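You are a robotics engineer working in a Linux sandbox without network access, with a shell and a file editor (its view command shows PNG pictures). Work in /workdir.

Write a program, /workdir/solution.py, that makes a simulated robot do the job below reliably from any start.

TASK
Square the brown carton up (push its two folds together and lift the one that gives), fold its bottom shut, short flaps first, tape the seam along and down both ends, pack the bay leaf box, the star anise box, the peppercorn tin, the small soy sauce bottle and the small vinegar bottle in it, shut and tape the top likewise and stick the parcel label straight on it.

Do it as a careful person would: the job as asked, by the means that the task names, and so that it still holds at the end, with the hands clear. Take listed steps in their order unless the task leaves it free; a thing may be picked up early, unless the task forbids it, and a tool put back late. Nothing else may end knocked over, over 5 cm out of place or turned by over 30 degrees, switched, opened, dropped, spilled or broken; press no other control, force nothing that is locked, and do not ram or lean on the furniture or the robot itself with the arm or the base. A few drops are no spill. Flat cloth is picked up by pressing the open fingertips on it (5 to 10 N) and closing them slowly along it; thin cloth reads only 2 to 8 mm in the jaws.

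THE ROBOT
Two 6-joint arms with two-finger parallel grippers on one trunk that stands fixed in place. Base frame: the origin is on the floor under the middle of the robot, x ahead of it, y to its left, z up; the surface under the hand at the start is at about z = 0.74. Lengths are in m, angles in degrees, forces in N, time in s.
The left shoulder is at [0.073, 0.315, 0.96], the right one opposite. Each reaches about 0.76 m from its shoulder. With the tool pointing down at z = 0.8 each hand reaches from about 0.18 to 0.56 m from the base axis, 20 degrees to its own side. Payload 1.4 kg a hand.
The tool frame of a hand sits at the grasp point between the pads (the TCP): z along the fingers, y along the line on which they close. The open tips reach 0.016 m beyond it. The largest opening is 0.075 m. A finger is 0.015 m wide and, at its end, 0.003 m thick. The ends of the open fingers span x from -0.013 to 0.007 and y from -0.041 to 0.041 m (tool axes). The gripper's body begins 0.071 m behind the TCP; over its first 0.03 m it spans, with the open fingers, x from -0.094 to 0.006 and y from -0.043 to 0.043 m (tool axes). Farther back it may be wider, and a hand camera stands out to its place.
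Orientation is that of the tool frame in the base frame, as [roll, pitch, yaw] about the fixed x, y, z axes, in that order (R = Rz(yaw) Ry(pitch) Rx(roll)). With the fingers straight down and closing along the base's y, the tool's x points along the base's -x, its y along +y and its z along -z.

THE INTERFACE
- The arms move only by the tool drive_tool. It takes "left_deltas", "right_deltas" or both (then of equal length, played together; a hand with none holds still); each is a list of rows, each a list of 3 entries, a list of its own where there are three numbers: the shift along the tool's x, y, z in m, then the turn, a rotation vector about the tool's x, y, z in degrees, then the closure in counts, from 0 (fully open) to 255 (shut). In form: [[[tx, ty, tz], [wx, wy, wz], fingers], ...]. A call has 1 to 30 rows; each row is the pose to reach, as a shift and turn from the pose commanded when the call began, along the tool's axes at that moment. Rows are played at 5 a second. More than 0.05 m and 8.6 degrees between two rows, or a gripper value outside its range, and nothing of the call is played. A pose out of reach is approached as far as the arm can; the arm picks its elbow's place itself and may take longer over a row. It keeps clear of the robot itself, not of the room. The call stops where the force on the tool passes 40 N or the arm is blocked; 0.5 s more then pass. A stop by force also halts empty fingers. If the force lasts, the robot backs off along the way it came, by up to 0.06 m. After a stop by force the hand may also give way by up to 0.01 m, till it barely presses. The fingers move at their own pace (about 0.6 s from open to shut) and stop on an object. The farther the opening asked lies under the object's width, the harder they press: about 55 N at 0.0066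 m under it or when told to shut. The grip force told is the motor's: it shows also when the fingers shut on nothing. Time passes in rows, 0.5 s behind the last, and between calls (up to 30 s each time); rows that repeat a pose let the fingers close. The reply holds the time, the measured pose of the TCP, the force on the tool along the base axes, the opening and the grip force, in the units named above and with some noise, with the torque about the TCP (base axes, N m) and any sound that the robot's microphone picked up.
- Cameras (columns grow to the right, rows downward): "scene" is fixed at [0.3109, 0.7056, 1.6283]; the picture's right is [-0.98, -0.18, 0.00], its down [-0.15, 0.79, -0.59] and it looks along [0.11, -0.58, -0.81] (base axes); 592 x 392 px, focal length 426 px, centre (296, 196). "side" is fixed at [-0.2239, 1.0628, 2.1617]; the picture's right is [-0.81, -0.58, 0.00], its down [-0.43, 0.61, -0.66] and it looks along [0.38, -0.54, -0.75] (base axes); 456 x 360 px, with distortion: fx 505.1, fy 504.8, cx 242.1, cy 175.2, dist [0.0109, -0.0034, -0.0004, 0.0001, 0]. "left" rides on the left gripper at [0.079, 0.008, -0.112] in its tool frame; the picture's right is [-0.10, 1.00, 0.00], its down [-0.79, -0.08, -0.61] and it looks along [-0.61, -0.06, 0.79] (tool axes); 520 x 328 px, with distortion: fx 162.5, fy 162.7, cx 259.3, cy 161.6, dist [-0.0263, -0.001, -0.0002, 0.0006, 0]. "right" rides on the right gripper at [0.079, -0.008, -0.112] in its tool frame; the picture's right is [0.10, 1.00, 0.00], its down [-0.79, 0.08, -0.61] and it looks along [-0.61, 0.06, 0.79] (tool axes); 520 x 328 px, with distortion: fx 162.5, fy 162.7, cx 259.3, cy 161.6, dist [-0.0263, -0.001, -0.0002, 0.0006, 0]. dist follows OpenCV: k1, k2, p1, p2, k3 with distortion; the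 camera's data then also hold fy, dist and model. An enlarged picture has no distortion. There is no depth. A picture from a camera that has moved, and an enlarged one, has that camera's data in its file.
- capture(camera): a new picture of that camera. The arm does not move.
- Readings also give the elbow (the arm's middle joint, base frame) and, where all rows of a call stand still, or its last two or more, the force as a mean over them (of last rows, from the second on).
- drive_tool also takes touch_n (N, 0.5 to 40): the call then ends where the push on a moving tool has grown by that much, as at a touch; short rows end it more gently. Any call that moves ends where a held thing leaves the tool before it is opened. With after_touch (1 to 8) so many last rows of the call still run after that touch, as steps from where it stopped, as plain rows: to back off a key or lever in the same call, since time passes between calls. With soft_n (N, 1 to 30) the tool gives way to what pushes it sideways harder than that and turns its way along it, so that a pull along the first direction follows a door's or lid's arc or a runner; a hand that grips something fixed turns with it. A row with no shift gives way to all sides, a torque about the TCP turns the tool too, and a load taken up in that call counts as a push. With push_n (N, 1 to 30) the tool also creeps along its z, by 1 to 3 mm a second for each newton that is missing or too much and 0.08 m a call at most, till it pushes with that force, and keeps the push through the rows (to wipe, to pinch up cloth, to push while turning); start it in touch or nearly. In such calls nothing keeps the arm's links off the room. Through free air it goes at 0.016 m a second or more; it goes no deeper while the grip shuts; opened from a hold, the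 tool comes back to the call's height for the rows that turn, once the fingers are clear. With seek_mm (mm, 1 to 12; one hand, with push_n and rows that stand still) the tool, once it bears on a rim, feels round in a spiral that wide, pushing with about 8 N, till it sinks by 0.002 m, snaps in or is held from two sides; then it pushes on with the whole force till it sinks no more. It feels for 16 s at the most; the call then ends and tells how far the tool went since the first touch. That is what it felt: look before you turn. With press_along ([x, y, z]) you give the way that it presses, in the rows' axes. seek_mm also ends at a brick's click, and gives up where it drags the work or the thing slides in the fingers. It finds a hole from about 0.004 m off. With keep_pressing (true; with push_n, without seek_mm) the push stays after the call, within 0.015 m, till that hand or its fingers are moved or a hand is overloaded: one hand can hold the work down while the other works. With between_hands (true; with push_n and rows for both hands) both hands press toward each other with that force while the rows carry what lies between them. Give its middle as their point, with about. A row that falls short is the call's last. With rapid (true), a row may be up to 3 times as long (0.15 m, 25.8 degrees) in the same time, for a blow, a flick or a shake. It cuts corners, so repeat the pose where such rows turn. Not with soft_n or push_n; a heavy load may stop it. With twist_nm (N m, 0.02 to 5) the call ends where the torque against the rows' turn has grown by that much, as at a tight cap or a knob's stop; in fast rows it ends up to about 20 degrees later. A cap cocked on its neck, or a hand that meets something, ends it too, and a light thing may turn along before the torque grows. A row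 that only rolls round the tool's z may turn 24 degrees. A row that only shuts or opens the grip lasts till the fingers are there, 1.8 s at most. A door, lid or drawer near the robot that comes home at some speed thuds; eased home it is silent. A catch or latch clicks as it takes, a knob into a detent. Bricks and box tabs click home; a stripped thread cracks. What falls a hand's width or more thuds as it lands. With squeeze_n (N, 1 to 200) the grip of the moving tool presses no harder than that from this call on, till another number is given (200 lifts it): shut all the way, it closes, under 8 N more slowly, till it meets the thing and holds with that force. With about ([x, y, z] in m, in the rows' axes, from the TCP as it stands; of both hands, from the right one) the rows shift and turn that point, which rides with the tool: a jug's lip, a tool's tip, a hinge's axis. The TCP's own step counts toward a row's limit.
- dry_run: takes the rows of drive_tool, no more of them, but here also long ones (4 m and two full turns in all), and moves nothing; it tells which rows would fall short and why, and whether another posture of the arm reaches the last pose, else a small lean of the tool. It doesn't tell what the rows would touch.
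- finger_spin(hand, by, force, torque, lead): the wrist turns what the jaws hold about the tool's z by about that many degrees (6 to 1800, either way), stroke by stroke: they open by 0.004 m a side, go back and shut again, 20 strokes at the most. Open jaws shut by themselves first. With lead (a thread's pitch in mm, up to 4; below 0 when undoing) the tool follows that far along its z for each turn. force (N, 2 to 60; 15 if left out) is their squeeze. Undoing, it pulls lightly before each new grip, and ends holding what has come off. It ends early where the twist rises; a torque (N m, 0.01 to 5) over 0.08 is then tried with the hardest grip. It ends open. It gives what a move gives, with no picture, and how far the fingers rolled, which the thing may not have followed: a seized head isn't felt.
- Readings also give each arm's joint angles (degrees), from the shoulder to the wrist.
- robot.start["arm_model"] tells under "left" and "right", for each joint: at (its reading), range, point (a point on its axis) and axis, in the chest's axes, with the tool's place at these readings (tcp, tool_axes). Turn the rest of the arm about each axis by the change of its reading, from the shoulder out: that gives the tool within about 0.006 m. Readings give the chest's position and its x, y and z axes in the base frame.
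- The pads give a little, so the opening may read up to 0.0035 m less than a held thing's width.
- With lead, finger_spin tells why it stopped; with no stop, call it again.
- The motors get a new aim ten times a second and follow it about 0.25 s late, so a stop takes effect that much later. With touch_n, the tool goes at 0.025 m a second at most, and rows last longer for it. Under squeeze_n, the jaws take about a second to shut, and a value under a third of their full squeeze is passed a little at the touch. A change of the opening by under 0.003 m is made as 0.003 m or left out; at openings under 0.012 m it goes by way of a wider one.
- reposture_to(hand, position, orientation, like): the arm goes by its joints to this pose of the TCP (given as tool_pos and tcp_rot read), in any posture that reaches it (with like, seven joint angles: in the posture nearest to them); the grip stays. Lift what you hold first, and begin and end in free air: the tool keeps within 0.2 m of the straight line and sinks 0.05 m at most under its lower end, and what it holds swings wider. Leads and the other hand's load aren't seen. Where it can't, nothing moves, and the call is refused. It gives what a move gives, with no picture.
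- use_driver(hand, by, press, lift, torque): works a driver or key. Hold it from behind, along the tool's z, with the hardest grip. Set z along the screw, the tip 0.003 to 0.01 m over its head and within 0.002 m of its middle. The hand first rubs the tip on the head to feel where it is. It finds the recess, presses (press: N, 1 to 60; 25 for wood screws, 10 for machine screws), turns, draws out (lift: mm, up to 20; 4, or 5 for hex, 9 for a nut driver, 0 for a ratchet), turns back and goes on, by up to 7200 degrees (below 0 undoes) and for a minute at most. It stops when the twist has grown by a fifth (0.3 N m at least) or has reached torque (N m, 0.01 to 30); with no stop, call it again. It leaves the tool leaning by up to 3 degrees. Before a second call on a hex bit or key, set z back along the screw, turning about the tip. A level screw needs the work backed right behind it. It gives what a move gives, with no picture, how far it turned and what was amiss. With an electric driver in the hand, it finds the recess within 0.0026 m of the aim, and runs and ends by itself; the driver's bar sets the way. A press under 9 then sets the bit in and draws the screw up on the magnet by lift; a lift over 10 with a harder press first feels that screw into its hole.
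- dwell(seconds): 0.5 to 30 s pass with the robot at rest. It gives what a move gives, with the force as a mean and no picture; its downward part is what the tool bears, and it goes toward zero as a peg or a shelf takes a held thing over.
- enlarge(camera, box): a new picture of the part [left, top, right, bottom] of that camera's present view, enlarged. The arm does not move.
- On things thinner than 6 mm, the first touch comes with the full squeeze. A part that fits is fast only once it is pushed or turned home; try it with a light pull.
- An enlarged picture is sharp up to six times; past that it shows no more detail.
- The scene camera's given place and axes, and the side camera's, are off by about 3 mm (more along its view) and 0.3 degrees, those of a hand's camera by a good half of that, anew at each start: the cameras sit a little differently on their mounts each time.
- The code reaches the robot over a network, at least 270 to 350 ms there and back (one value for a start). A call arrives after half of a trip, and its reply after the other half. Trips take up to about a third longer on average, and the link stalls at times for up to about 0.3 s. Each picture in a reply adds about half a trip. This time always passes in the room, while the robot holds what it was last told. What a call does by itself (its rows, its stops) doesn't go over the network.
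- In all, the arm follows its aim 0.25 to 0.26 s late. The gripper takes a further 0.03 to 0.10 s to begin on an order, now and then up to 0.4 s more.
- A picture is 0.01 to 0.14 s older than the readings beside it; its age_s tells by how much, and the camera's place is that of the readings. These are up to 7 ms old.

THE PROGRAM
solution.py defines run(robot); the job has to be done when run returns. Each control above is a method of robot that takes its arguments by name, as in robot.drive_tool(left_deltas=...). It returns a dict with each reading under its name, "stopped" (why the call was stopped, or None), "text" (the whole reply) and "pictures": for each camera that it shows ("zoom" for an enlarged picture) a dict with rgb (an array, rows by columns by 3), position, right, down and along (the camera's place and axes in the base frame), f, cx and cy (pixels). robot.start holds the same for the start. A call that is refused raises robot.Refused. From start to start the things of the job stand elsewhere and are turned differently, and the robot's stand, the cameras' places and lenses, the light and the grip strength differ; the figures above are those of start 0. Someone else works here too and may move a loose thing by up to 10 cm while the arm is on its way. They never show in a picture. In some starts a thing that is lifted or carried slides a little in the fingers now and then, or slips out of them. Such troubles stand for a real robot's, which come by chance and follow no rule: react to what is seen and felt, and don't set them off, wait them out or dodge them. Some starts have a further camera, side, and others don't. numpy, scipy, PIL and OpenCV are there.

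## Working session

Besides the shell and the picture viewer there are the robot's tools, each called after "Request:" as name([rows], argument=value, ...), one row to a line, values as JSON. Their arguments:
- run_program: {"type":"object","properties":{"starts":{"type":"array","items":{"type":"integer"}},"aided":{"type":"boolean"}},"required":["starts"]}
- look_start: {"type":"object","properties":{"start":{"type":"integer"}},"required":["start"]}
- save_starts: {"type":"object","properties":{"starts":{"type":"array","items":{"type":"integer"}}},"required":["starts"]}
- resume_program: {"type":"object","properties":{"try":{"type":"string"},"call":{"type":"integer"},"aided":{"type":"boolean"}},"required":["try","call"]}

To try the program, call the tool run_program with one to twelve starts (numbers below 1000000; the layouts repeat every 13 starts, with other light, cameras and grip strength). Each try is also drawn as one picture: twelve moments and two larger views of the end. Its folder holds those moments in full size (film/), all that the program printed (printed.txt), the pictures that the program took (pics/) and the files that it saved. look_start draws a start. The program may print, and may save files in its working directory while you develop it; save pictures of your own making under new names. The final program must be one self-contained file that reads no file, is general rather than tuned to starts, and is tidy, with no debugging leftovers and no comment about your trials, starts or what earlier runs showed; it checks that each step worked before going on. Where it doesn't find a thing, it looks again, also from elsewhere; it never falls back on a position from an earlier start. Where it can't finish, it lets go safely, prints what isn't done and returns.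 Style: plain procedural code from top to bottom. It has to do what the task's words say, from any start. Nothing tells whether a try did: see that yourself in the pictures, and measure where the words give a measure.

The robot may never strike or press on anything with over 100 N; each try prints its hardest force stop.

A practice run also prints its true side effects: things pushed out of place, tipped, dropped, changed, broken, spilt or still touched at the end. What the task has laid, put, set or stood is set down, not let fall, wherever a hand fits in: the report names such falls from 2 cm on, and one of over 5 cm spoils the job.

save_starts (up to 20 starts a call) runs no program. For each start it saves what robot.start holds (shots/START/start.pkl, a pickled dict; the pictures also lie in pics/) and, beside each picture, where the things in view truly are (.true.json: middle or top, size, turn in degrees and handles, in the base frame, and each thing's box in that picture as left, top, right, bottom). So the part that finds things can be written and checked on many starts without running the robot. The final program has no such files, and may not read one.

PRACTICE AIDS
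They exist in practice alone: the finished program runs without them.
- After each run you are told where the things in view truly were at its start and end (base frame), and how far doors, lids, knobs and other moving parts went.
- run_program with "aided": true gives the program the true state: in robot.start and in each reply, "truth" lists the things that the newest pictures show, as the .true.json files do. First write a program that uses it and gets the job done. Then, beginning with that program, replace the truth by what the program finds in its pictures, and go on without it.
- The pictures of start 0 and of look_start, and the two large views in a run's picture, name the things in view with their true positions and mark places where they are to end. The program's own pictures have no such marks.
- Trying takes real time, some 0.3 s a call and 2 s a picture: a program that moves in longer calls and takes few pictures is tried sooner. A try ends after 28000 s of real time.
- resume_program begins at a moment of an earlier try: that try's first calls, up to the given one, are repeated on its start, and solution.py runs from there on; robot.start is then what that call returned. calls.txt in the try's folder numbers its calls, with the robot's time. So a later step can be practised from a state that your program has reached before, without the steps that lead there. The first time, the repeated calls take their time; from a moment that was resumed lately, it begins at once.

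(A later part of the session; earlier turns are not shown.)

Request:
run_program(starts=[2,110,215,320,425,530], aided=true)

```text
start 2: the program ran to its end; ended at 233 s after 139 calls; force stops 0; side effects: none; picture: runs/093_start2/film.png
truly, at the start (base frame, m): brown carton middle [0.51, 0.1, 0.742], turned -90.0 degrees; bay leaf box middle [0.653, 0.414, 0.76], turned 132.0 degrees; brown carton inside top [0.465, 0.1, 0.818], turned -90.0 degrees; star anise box middle [0.556, 0.327, 0.764], turned 132.0 degrees; peppercorn tin middle [0.472, 0.36, 0.772], turned 132.0 degrees; small soy sauce bottle middle [0.625, 0.503, 0.784], turned 132.0 degrees; small vinegar bottle middle [0.548, 0.433, 0.784], turned 132.0 degrees; parcel label middle [0.477, -0.403, 0.815], turned -99.0 degrees; brown carton back bottom flap middle [0.421, -0.05, 0.751], turned to 0.0 degrees (shut 90.0, open 0.0); brown carton front bottom flap middle [0.421, 0.1, 0.742], turned to 0.0 degrees (shut 90.0, open 0.0); brown carton left bottom flap middle [0.425, 0.135, 0.748], turned to 0.0 degrees (shut 90.0, open 0.0); brown carton back wall middle [0.51, -0.05, 0.751], turned to 178.0 degrees (shut 90.0, open 0.0); brown carton right wall middle [0.51, -0.085, 0.744], turned to 2.0 degrees (shut 90.0, open 0.0); brown carton left wall middle [0.51, 0.135, 0.748], turned to 2.0 degrees (shut 90.0, open 0.0); brown carton back top flap middle [0.599, -0.05, 0.751], turned to 0.0 degrees (shut 90.0, open 0.0); brown carton front top flap middle [0.599, 0.1, 0.742], turned to 0.0 degrees (shut 90.0, open 0.0)
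truly, at the end (base frame, m): brown carton middle [0.51, 0.1, 0.742], turned -90.0 degrees; bay leaf box middle [0.654, 0.413, 0.76], turned 133.0 degrees; brown carton inside top [0.465, 0.1, 0.818], turned -90.0 degrees; star anise box middle [0.553, 0.327, 0.764], turned 133.0 degrees; peppercorn tin middle [0.473, 0.358, 0.772], turned 132.0 degrees; small soy sauce bottle middle [0.62, 0.5, 0.784], turned 133.0 degrees; small vinegar bottle middle [0.543, 0.429, 0.784], turned 127.0 degrees; parcel label middle [0.477, -0.403, 0.815], turned -99.0 degrees; goods tray middle [0.577, 0.401, 0.746], turned 132.0 degrees; brown carton left wall middle [0.51, 0.135, 0.748], turned to 2.0 degrees (shut 90.0, open 0.0); brown carton left top flap middle [0.595, 0.135, 0.748], turned to 0.0 degrees (shut 90.0, open 0.0); label feeder middle [0.502, -0.407, 0.777], turned -99.0 degrees; brown carton left bottom flap middle [0.425, 0.135, 0.748], turned to 0.0 degrees (shut 90.0, open 0.0); brown carton front top flap middle [0.599, 0.1, 0.742], turned to 0.0 degrees (shut 90.0, open 0.0); brown carton front bottom flap middle [0.421, 0.1, 0.742], turned to 0.0 degrees (shut 90.0, open 0.0); red tape gun middle [0.526, -0.259, 0.769], turned 0.0 degrees
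truly, parts that move: brown carton back bottom flap turns from 90 (shut) to 0 (open) degrees: 0 at the start, 0 to 0 on the way, 0 at the end; brown carton front bottom flap turns from 90 (shut) to 0 (open) degrees: 0 at the start, 0 to 0 on the way, 0 at the end; brown carton left bottom flap turns from 90 (shut) to 0 (open) degrees: 0 at the start, 0 to 0 on the way, 0 at the end; brown carton back wall turns from 90 (shut) to 0 (open) degrees: 178 at the start, 178 to 178 on the way, 178 at the end; brown carton right wall turns from 90 (shut) to 0 (open) degrees: 2 at the start, 2 to 2 on the way, 2 at the end; brown carton left wall turns from 90 (shut) to 0 (open) degrees: 2 at the start, 2 to 2 on the way, 2 at the end; brown carton back top flap turns from 90 (shut) to 0 (open) degrees: 0 at the start, 0 to 0 on the way, 0 at the end; brown carton front top flap turns from 90 (shut) to 0 (open) degrees: 0 at the start, 0 to 0 on the way, 0 at the end
The carton is packed, taped and labelled.

start 110: the program ran to its end; ended at 46 s after 30 calls; force stops 0; side effects: none; picture: runs/093_start110/film.png
truly, at the start (base frame, m): brown carton middle [0.407, -0.001, 0.742], turned -88.0 degrees; bay leaf box middle [0.612, 0.324, 0.76], turned 118.0 degrees; brown carton inside top [0.362, -0.002, 0.818], turned -88.0 degrees; star anise box middle [0.497, 0.263, 0.764], turned 118.0 degrees; peppercorn tin middle [0.423, 0.317, 0.772], turned 118.0 degrees; small soy sauce bottle middle [0.607, 0.417, 0.784], turned 118.0 degrees; small vinegar bottle middle [0.515, 0.368, 0.784], turned 118.0 degrees; parcel label middle [0.418, -0.51, 0.815], turned -83.0 degrees; label feeder middle [0.444, -0.507, 0.777], turned -83.0 degrees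; red tape gun middle [0.422, -0.321, 0.769], turned -2.0 degrees; brown carton right bottom flap middle [0.329, -0.189, 0.744], turned to -0.0 degrees (shut 90.0, open 0.0); brown carton back bottom flap middle [0.324, -0.154, 0.751], turned to 0.0 degrees (shut 90.0, open 0.0); brown carton back wall middle [0.412, -0.15, 0.751], turned to 178.0 degrees (shut 90.0, open 0.0); brown carton back top flap middle [0.501, -0.147, 0.751], turned to 0.0 degrees (shut 90.0, open 0.0); goods tray middle [0.534, 0.331, 0.746], turned 118.0 degrees
truly, at the end (base frame, m): brown carton middle [0.405, 0.003, 0.742], turned -87.0 degrees; bay leaf box middle [0.612, 0.324, 0.76], turned 118.0 degrees; brown carton inside top [0.361, 0.001, 0.818], turned -87.0 degrees; star anise box middle [0.497, 0.263, 0.764], turned 118.0 degrees; peppercorn tin middle [0.423, 0.317, 0.772], turned 118.0 degrees; small soy sauce bottle middle [0.607, 0.417, 0.784], turned 118.0 degrees; small vinegar bottle middle [0.515, 0.368, 0.784], turned 118.0 degrees; parcel label middle [0.418, -0.51, 0.815], turned -83.0 degrees; brown carton right bottom flap middle [0.33, -0.186, 0.744], turned to -0.0 degrees (shut 90.0, open 0.0); red tape gun middle [0.436, -0.317, 0.769], turned 0.0 degrees; brown carton back bottom flap middle [0.324, -0.151, 0.751], turned to 0.0 degrees (shut 90.0, open 0.0); brown carton right wall middle [0.415, -0.182, 0.744], turned to 2.0 degrees (shut 90.0, open 0.0); brown carton back wall middle [0.413, -0.146, 0.751], turned to 178.0 degrees (shut 90.0, open 0.0); label feeder middle [0.444, -0.507, 0.777], turned -83.0 degrees; brown carton right top flap middle [0.499, -0.177, 0.744], turned to -0.0 degrees (shut 90.0, open 0.0); brown carton back top flap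 middle [0.502, -0.142, 0.751], turned to 0.0 degrees (shut 90.0, open 0.0)
truly, parts that move: brown carton right bottom flap turns from 90 (shut) to 0 (open) degrees: -0 at the start, -0 to -0 on the way, -0 at the end; brown carton back bottom flap turns from 90 (shut) to 0 (open) degrees: 0 at the start, 0 to 0 on the way, 0 at the end; brown carton back wall turns from 90 (shut) to 0 (open) degrees: 178 at the start, 178 to 178 on the way, 178 at the end; brown carton back top flap turns from 90 (shut) to 0 (open) degrees: 0 at the start, 0 to 0 on the way, 0 at the end; brown carton front bottom flap turns from 90 (shut) to 0 (open) degrees: 0 at the start, 0 to 0 on the way, 0 at the end; brown carton left bottom flap turns from 90 (shut) to 0 (open) degrees: 0 at the start, 0 to 0 on the way, 0 at the end; brown carton left wall turns from 90 (shut) to 0 (open) degrees: 2 at the start, 2 to 2 on the way, 2 at the end; brown carton front top flap turns from 90 (shut) to 0 (open) degrees: 0 at the start, 0 to 0 on the way, 0 at the end
Stopped: the arm stopped (out of reach). Not done: probe.

start 215: the program ran to its end; ended at 238 s after 135 calls; force stops 0; side effects: none; picture: runs/093_start215/film.png
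truly, at the start (base frame, m): brown carton middle [0.388, 0.051, 0.742], turned -91.0 degrees; bay leaf box middle [0.421, 0.314, 0.76], turned -1.0 degrees; brown carton inside top [0.343, 0.052, 0.818], turned -91.0 degrees; star anise box middle [0.423, 0.444, 0.764], turned -1.0 degrees; peppercorn tin middle [0.506, 0.482, 0.772], turned -1.0 degrees; small soy sauce bottle middle [0.505, 0.272, 0.784], turned -1.0 degrees; small vinegar bottle middle [0.506, 0.377, 0.784], turned -1.0 degrees; parcel label middle [0.421, -0.468, 0.815], turned -81.0 degrees; label feeder middle [0.447, -0.464, 0.777], turned -81.0 degrees; red tape gun middle [0.399, -0.29, 0.769], turned 0.0 degrees; brown carton right bottom flap middle [0.3, -0.132, 0.744], turned to -0.0 degrees (shut 90.0, open 0.0); brown carton right wall middle [0.385, -0.134, 0.744], turned to 2.0 degrees (shut 90.0, open 0.0); brown carton back bottom flap middle [0.296, -0.097, 0.751], turned to 0.0 degrees (shut 90.0, open 0.0); brown carton back wall middle [0.385, -0.099, 0.751], turned to 178.0 degrees (shut 90.0, open 0.0); goods tray middle [0.464, 0.378, 0.746], turned -1.0 degrees; brown carton back top flap middle [0.474, -0.1, 0.751], turned to 0.0 degrees (shut 90.0, open 0.0)
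truly, at the end (base frame, m): brown carton middle [0.388, 0.051, 0.742], turned -91.0 degrees; bay leaf box middle [0.425, 0.314, 0.76], turned -1.0 degrees; brown carton inside top [0.343, 0.052, 0.818], turned -91.0 degrees; star anise box middle [0.416, 0.445, 0.764], turned -3.0 degrees; peppercorn tin middle [0.505, 0.482, 0.772], turned -1.0 degrees; small soy sauce bottle middle [0.508, 0.274, 0.784], turned -2.0 degrees; small vinegar bottle middle [0.508, 0.381, 0.784], turned -4.0 degrees; parcel label middle [0.421, -0.468, 0.815], turned -81.0 degrees; goods tray middle [0.464, 0.378, 0.746], turned -1.0 degrees; red tape gun middle [0.402, -0.291, 0.769], turned 0.0 degrees; label feeder middle [0.447, -0.464, 0.777], turned -81.0 degrees; brown carton right bottom flap middle [0.3, -0.132, 0.744], turned to -0.0 degrees (shut 90.0, open 0.0); brown carton left top flap middle [0.473, 0.085, 0.748], turned to 0.0 degrees (shut 90.0, open 0.0); brown carton back bottom flap middle [0.296, -0.097, 0.751], turned to 0.0 degrees (shut 90.0, open 0.0); brown carton left wall middle [0.388, 0.086, 0.748], turned to 2.0 degrees (shut 90.0, open 0.0); brown carton back wall middle [0.385, -0.099, 0.751], turned to 178.0 degrees (shut 90.0, open 0.0)
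truly, parts that move: brown carton right bottom flap turns from 90 (shut) to 0 (open) degrees: -0 at the start, -0 to -0 on the way, -0 at the end; brown carton right wall turns from 90 (shut) to 0 (open) degrees: 2 at the start, 2 to 2 on the way, 2 at the end; brown carton back bottom flap turns from 90 (shut) to 0 (open) degrees: 0 at the start, 0 to 0 on the way, 0 at the end; brown carton back wall turns from 90 (shut) to 0 (open) degrees: 178 at the start, 178 to 178 on the way, 178 at the end; brown carton back top flap turns from 90 (shut) to 0 (open) degrees: 0 at the start, 0 to 0 on the way, 0 at the end; brown carton left bottom flap turns from 90 (shut) to 0 (open) degrees: 0 at the start, 0 to 0 on the way, 0 at the end; brown carton left wall turns from 90 (shut) to 0 (open) degrees: 2 at the start, 2 to 2 on the way, 2 at the end; brown carton front bottom flap turns from 90 (shut) to 0 (open) degrees: 0 at the start, 0 to 0 on the way, 0 at the end
The carton is packed, taped and labelled.

start 320: the program ran to its end; ended at 265 s after 137 calls; force stops 0; side effects: none; picture: runs/093_start320/film.png
truly, at the start (base frame, m): brown carton middle [0.41, 0.2, 0.742], turned -90.0 degrees; bay leaf box middle [0.483, 0.465, 0.76], turned 18.0 degrees; brown carton inside top [0.365, 0.2, 0.818], turned -90.0 degrees; star anise box middle [0.443, 0.589, 0.764], turned 18.0 degrees; peppercorn tin middle [0.509, 0.652, 0.772], turned 18.0 degrees; small soy sauce bottle middle [0.575, 0.452, 0.784], turned 18.0 degrees; small vinegar bottle middle [0.543, 0.553, 0.784], turned 18.0 degrees; parcel label middle [0.389, -0.308, 0.815], turned -101.0 degrees; label feeder middle [0.414, -0.313, 0.777], turned -101.0 degrees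; red tape gun middle [0.409, -0.12, 0.769], turned -7.0 degrees; brown carton right wall middle [0.41, 0.015, 0.744], turned to 2.0 degrees (shut 90.0, open 0.0); brown carton right bottom flap middle [0.325, 0.015, 0.744], turned to -0.0 degrees (shut 90.0, open 0.0); brown carton back wall middle [0.41, 0.05, 0.751], turned to 178.0 degrees (shut 90.0, open 0.0); brown carton back bottom flap middle [0.321, 0.05, 0.751], turned to 0.0 degrees (shut 90.0, open 0.0); brown carton back top flap middle [0.499, 0.05, 0.751], turned to 0.0 degrees (shut 90.0, open 0.0); brown carton left bottom flap middle [0.325, 0.235, 0.748], turned to 0.0 degrees (shut 90.0, open 0.0)
truly, at the end (base frame, m): brown carton middle [0.41, 0.2, 0.742], turned -90.0 degrees; bay leaf box middle [0.482, 0.466, 0.76], turned 18.0 degrees; brown carton inside top [0.365, 0.2, 0.818], turned -90.0 degrees; star anise box middle [0.438, 0.587, 0.764], turned 17.0 degrees; peppercorn tin middle [0.507, 0.649, 0.772], turned 17.0 degrees; small soy sauce bottle middle [0.573, 0.455, 0.784], turned 18.0 degrees; small vinegar bottle middle [0.541, 0.556, 0.784], turned 18.0 degrees; parcel label middle [0.389, -0.308, 0.815], turned -101.0 degrees; goods tray middle [0.503, 0.54, 0.746], turned 18.0 degrees; label feeder middle [0.414, -0.313, 0.777], turned -101.0 degrees; red tape gun middle [0.412, -0.125, 0.769], turned -6.0 degrees; brown carton left top flap middle [0.495, 0.235, 0.748], turned to 0.0 degrees (shut 90.0, open 0.0); brown carton left wall middle [0.41, 0.235, 0.748], turned to 2.0 degrees (shut 90.0, open 0.0); brown carton front top flap middle [0.499, 0.2, 0.742], turned to 0.0 degrees (shut 90.0, open 0.0); brown carton left bottom flap middle [0.325, 0.235, 0.748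], turned to 0.0 degrees (shut 90.0, open 0.0); brown carton right bottom flap middle [0.325, 0.015, 0.744], turned to -0.0 degrees (shut 90.0, open 0.0)
truly, parts that move: brown carton right wall turns from 90 (shut) to 0 (open) degrees: 2 at the start, 2 to 2 on the way, 2 at the end; brown carton right bottom flap turns from 90 (shut) to 0 (open) degrees: -0 at the start, -0 to -0 on the way, -0 at the end; brown carton back wall turns from 90 (shut) to 0 (open) degrees: 178 at the start, 178 to 178 on the way, 178 at the end; brown carton back bottom flap turns from 90 (shut) to 0 (open) degrees: 0 at the start, 0 to 0 on the way, 0 at the end; brown carton back top flap turns from 90 (shut) to 0 (open) degrees: 0 at the start, 0 to 0 on the way, 0 at the end; brown carton left bottom flap turns from 90 (shut) to 0 (open) degrees: 0 at the start, 0 to 0 on the way, 0 at the end; brown carton front bottom flap turns from 90 (shut) to 0 (open) degrees: 0 at the start, 0 to 0 on the way, 0 at the end; brown carton left wall turns from 90 (shut) to 0 (open) degrees: 2 at the start, 2 to 2 on the way, 2 at the end
The carton is packed, taped and labelled.

start 425: the program ran to its end; ended at 234 s after 135 calls; force stops 0; side effects: none; picture: runs/093_start425/film.png
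truly, at the start (base frame, m): brown carton middle [0.487, -0.004, 0.742], turned -88.0 degrees; bay leaf box middle [0.609, 0.205, 0.76], turned 65.0 degrees; brown carton inside top [0.442, -0.005, 0.818], turned -88.0 degrees; star anise box middle [0.491, 0.261, 0.764], turned 65.0 degrees; peppercorn tin middle [0.49, 0.352, 0.772], turned 65.0 degrees; small soy sauce bottle middle [0.681, 0.264, 0.784], turned 65.0 degrees; small vinegar bottle middle [0.586, 0.309, 0.784], turned 65.0 degrees; parcel label middle [0.496, -0.502, 0.815], turned -97.0 degrees; brown carton back bottom flap middle [0.402, -0.156, 0.751], turned to 0.0 degrees (shut 90.0, open 0.0); brown carton right bottom flap middle [0.407, -0.191, 0.744], turned to -0.0 degrees (shut 90.0, open 0.0); brown carton front bottom flap middle [0.398, -0.007, 0.742], turned to 0.0 degrees (shut 90.0, open 0.0); brown carton left bottom flap middle [0.401, 0.029, 0.748], turned to 0.0 degrees (shut 90.0, open 0.0); brown carton back wall middle [0.491, -0.154, 0.751], turned to 178.0 degrees (shut 90.0, open 0.0); brown carton right wall middle [0.492, -0.189, 0.744], turned to 2.0 degrees (shut 90.0, open 0.0); brown carton left wall middle [0.486, 0.031, 0.748], turned to 2.0 degrees (shut 90.0, open 0.0); brown carton back top flap middle [0.58, -0.152, 0.751], turned to 0.0 degrees (shut 90.0, open 0.0)
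truly, at the end (base frame, m): brown carton middle [0.487, -0.004, 0.742], turned -88.0 degrees; bay leaf box middle [0.609, 0.206, 0.76], turned 65.0 degrees; brown carton inside top [0.442, -0.005, 0.818], turned -88.0 degrees; star anise box middle [0.49, 0.261, 0.764], turned 66.0 degrees; peppercorn tin middle [0.488, 0.35, 0.772], turned 65.0 degrees; small soy sauce bottle middle [0.678, 0.259, 0.784], turned 64.0 degrees; small vinegar bottle middle [0.591, 0.307, 0.784], turned 65.0 degrees; parcel label middle [0.496, -0.502, 0.815], turned -97.0 degrees; goods tray middle [0.568, 0.271, 0.746], turned 65.0 degrees; brown carton left top flap middle [0.571, 0.033, 0.748], turned to 0.0 degrees (shut 90.0, open 0.0); brown carton right bottom flap middle [0.407, -0.191, 0.744], turned to -0.0 degrees (shut 90.0, open 0.0); brown carton back bottom flap middle [0.402, -0.156, 0.751], turned to 0.0 degrees (shut 90.0, open 0.0); brown carton left wall middle [0.486, 0.031, 0.748], turned to 2.0 degrees (shut 90.0, open 0.0); red tape gun middle [0.505, -0.344, 0.769], turned 2.0 degrees; brown carton front top flap middle [0.575, -0.002, 0.742], turned to 0.0 degrees (shut 90.0, open 0.0); brown carton right wall middle [0.492, -0.189, 0.744], turned to 2.0 degrees (shut 90.0, open 0.0)
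truly, parts that move: brown carton back bottom flap turns from 90 (shut) to 0 (open) degrees: 0 at the start, 0 to 0 on the way, 0 at the end; brown carton right bottom flap turns from 90 (shut) to 0 (open) degrees: -0 at the start, -0 to -0 on the way, -0 at the end; brown carton front bottom flap turns from 90 (shut) to 0 (open) degrees: 0 at the start, 0 to 0 on the way, 0 at the end; brown carton left bottom flap turns from 90 (shut) to 0 (open) degrees: 0 at the start, 0 to 0 on the way, 0 at the end; brown carton back wall turns from 90 (shut) to 0 (open) degrees: 178 at the start, 178 to 178 on the way, 178 at the end; brown carton right wall turns from 90 (shut) to 0 (open) degrees: 2 at the start, 2 to 2 on the way, 2 at the end; brown carton left wall turns from 90 (shut) to 0 (open) degrees: 2 at the start, 2 to 2 on the way, 2 at the end; brown carton back top flap turns from 90 (shut) to 0 (open) degrees: 0 at the start, 0 to 0 on the way, 0 at the end
The carton is packed, taped and labelled.

start 530: the program ran to its end; ended at 245 s after 139 calls; force stops 0; side effects: none; picture: runs/093_start530/film.png
truly, at the start (base frame, m): bay leaf box middle [0.439, 0.399, 0.76], turned 177.0 degrees; brown carton inside top [0.365, 0.05, 0.818], turned -90.0 degrees; star anise box middle [0.433, 0.269, 0.764], turned 177.0 degrees; peppercorn tin middle [0.349, 0.233, 0.772], turned 177.0 degrees; small soy sauce bottle middle [0.357, 0.443, 0.784], turned 177.0 degrees; small vinegar bottle middle [0.352, 0.338, 0.784], turned 177.0 degrees; parcel label middle [0.445, -0.462, 0.815], turned -86.0 degrees; label feeder middle [0.471, -0.461, 0.777], turned -86.0 degrees; red tape gun middle [0.435, -0.3, 0.769], turned -1.0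 degrees; goods tray middle [0.394, 0.336, 0.746], turned 177.0 degrees; brown carton left bottom flap middle [0.325, 0.085, 0.748], turned to 0.0 degrees (shut 90.0, open 0.0); brown carton right bottom flap middle [0.325, -0.135, 0.744], turned to -0.0 degrees (shut 90.0, open 0.0); brown carton left wall middle [0.41, 0.085, 0.748], turned to 2.0 degrees (shut 90.0, open 0.0); brown carton right wall middle [0.41, -0.135, 0.744], turned to 2.0 degrees (shut 90.0, open 0.0); brown carton front bottom flap middle [0.321, 0.05, 0.742], turned to 0.0 degrees (shut 90.0, open 0.0); brown carton back bottom flap middle [0.321, -0.1, 0.751], turned to 0.0 degrees (shut 90.0, open 0.0)
truly, at the end (base frame, m): brown carton middle [0.41, 0.05, 0.742], turned -90.0 degrees; bay leaf box middle [0.438, 0.399, 0.76], turned 177.0 degrees; brown carton inside top [0.365, 0.05, 0.818], turned -90.0 degrees; star anise box middle [0.426, 0.268, 0.764], turned 178.0 degrees; peppercorn tin middle [0.346, 0.233, 0.772], turned 177.0 degrees; small soy sauce bottle middle [0.355, 0.444, 0.784], turned 177.0 degrees; small vinegar bottle middle [0.347, 0.334, 0.784], turned 179.0 degrees; parcel label middle [0.445, -0.462, 0.815], turned -86.0 degrees; goods tray middle [0.394, 0.336, 0.746], turned 177.0 degrees; red tape gun middle [0.433, -0.299, 0.769], turned -1.0 degrees; brown carton left bottom flap middle [0.325, 0.085, 0.748], turned to 0.0 degrees (shut 90.0, open 0.0); brown carton left wall middle [0.41, 0.085, 0.748], turned to 2.0 degrees (shut 90.0, open 0.0); brown carton right bottom flap middle [0.325, -0.135, 0.744], turned to -0.0 degrees (shut 90.0, open 0.0); label feeder middle [0.471, -0.461, 0.777], turned -86.0 degrees; brown carton front bottom flap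 middle [0.321, 0.05, 0.742], turned to 0.0 degrees (shut 90.0, open 0.0); brown carton left top flap middle [0.495, 0.085, 0.748], turned to 0.0 degrees (shut 90.0, open 0.0)
truly, parts that move: brown carton left bottom flap turns from 90 (shut) to 0 (open) degrees: 0 at the start, 0 to 0 on the way, 0 at the end; brown carton right bottom flap turns from 90 (shut) to 0 (open) degrees: -0 at the start, -0 to -0 on the way, -0 at the end; brown carton left wall turns from 90 (shut) to 0 (open) degrees: 2 at the start, 2 to 2 on the way, 2 at the end; brown carton right wall turns from 90 (shut) to 0 (open) degrees: 2 at the start, 2 to 2 on the way, 2 at the end; brown carton front bottom flap turns from 90 (shut) to 0 (open) degrees: 0 at the start, 0 to 0 on the way, 0 at the end; brown carton back bottom flap turns from 90 (shut) to 0 (open) degrees: 0 at the start, 0 to 0 on the way, 0 at the end; brown carton back wall turns from 90 (shut) to 0 (open) degrees: 178 at the start, 178 to 178 on the way, 178 at the end; brown carton back top flap turns from 90 (shut) to 0 (open) degrees: 0 at the start, 0 to 0 on the way, 0 at the end
The carton is packed, taped and labelled.
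```

```bash
cd /workdir; for d in runs/093*; do echo $d; grep -v '^down\|^put\|^took\|^take\|^gun grip' $d/log.txt | sed 's/array//g' | cut -c1-620; done
```

```text
runs/093_start110
layout 6
travel right room 0.05
REACH ["right hand out of reach, approached as far as the arm can: row 3 (row 3: the arm would meet the robot's body; short by 0.015 m and 0.0 degrees)"] [(([-9., -12., 158., 4., 86., -6.]), ([-8., 6., 157., -13., 88., -5.]))]
TROUBLE gun the arm stopped (out of reach) | t 38.2 width 0.0598 tool [316 -333 775]
now 0.0598 {'centre': [0.436, -0.317, 0.769], 'yaw': 0.0, 'tilt': 0}
REACH ["right hand out of reach, approached as far as the arm can: row 1 (row 1: the arm would meet the robot's body; short by 0.022 m and 0.0 degrees)"] [(([-8., -8., 153., 5., 88., -5.]), ([-8., 5., 157., -11., 87., -5.]))]
FAILED the arm stopped (out of reach) [' if "gun" in th: trial("gun", "right", lambda: take_gun(CARRYING), lambda G: lay_gun(G, CARRYING))', ' File "solution.py", line 2300, in trial', ' ~~^^^^^^^^^^^^^^^^^^^^^^^^^^^^^^^^^^^^', ' play({hand: route(hand, goals, step, turn)})', ' File "solution.py", line 366, in play']
last: ['left_joint angles: [-8.8, -23.2, 0.0, 119.2, 62.4, 86.8, -8.2]', 'right_joint angles: [-8.3, 4.6, 0.0, 157.4, -11.5, 86.9, -5.3]', "right hand out of reach, approached as far as the arm can: row 1 (row 1: the arm would meet the robot's body; short by 0.022 m and 0.0 degrees)", "right joints allow a turn about the tool's z of: [130.0, -120.0]"]
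runs/093_start2
layout 2
gun (([-55, 17, 32]), 1) (([-56, 15, 33]), 4)
bay leaf box (([8, 3, 12]), 2) (([4, 7, 9]), 2)
star anise box (([-12, 2, 15]), 2) (([-7, 7, 16]), 14)
peppercorn tin (([1, -1, 22]), 2) (([5, 7, 23]), 14)
small soy sauce bottle (([37, -5, 24]), 8) (([37, 6, 20]), 26)
said 225.9 stopped in row 3 (left hand): the held thing left the tool; the commanded pose is now the measured one
TROUBLE small vinegar bottle the arm stopped (stopped in row 3 (left hand): the held thing left the tool; the commanded pose is now the measured one) | t 225.9 width 0.0253 tool [537 426 847]
now 0.0253 {'centre': [0.546, 0.431, 0.793], 'yaw': 126.0, 'tilt': 1}
end 232.4
runs/093_start215
layout 7
gun (([-58, 17, 33]), 2) (([-58, 15, 35]), 5)
bay leaf box (([10, 3, 5]), 1) (([12, 0, 2]), 7)
star anise box (([9, 3, 9]), 2) (([6, 1, 9]), 9)
peppercorn tin (([5, 0, 18]), 2) (([6, 1, 15]), 0)
small soy sauce bottle (([22, 4, 37]), 2) (([22, 4, 34]), 6)
small vinegar bottle (([25, 3, 32]), 3) (([25, 3, 29]), 12)
end 238.1
runs/093_start320
layout 8
gun (([-60, 14, 32]), 2) (([-59, 14, 31]), 4)
bay leaf box (([9, 3, 2]), 1) (([14, 2, 0]), 2)
star anise box (([9, 1, 7]), 2) (([5, 3, 7]), 5)
peppercorn tin (([9, -3, 14]), 2) (([9, 2, 11]), 23)
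small soy sauce bottle (([27, 0, 29]), 3) (([30, 4, 29]), 19)
small vinegar bottle (([27, -1, 29]), 3) (([30, 4, 28]), 19)
end 265.1
runs/093_start425
layout 9
gun (([-58, 16, 30]), 2) (([-55, 13, 32]), 4)
bay leaf box (([11, 0, 5]), 2) (([10, 4, 4]), 4)
star anise box (([-12, 1, 18]), 2) (([-12, 5, 18]), 14)
peppercorn tin (([-1, -2, 18]), 2) (([0, 5, 18]), 14)
small soy sauce bottle (([36, 0, 26]), 5) (([32, 5, 25]), 23)
small vinegar bottle (([20, -2, 40]), 4) (([20, 5, 40]), 3)
end 233.7
runs/093_start530
layout 10
travel left room 0.1
travel right room 0.13
gun (([-56, 16, 31]), 1) (([-55, 15, 32]), 4)
bay leaf box (([10, 0, 6]), 2) (([12, 6, 9]), 4)
star anise box (([7, -1, 10]), 1) (([11, 6, 13]), 21)
peppercorn tin (([0, 0, 20]), 1) (([3, 6, 23]), 16)
small soy sauce bottle (([16, 0, 39]), 3) (([17, 6, 42]), 1)
small vinegar bottle (([12, -5, 41]), 3) (([20, 6, 43]), 6)
end 244.9
```

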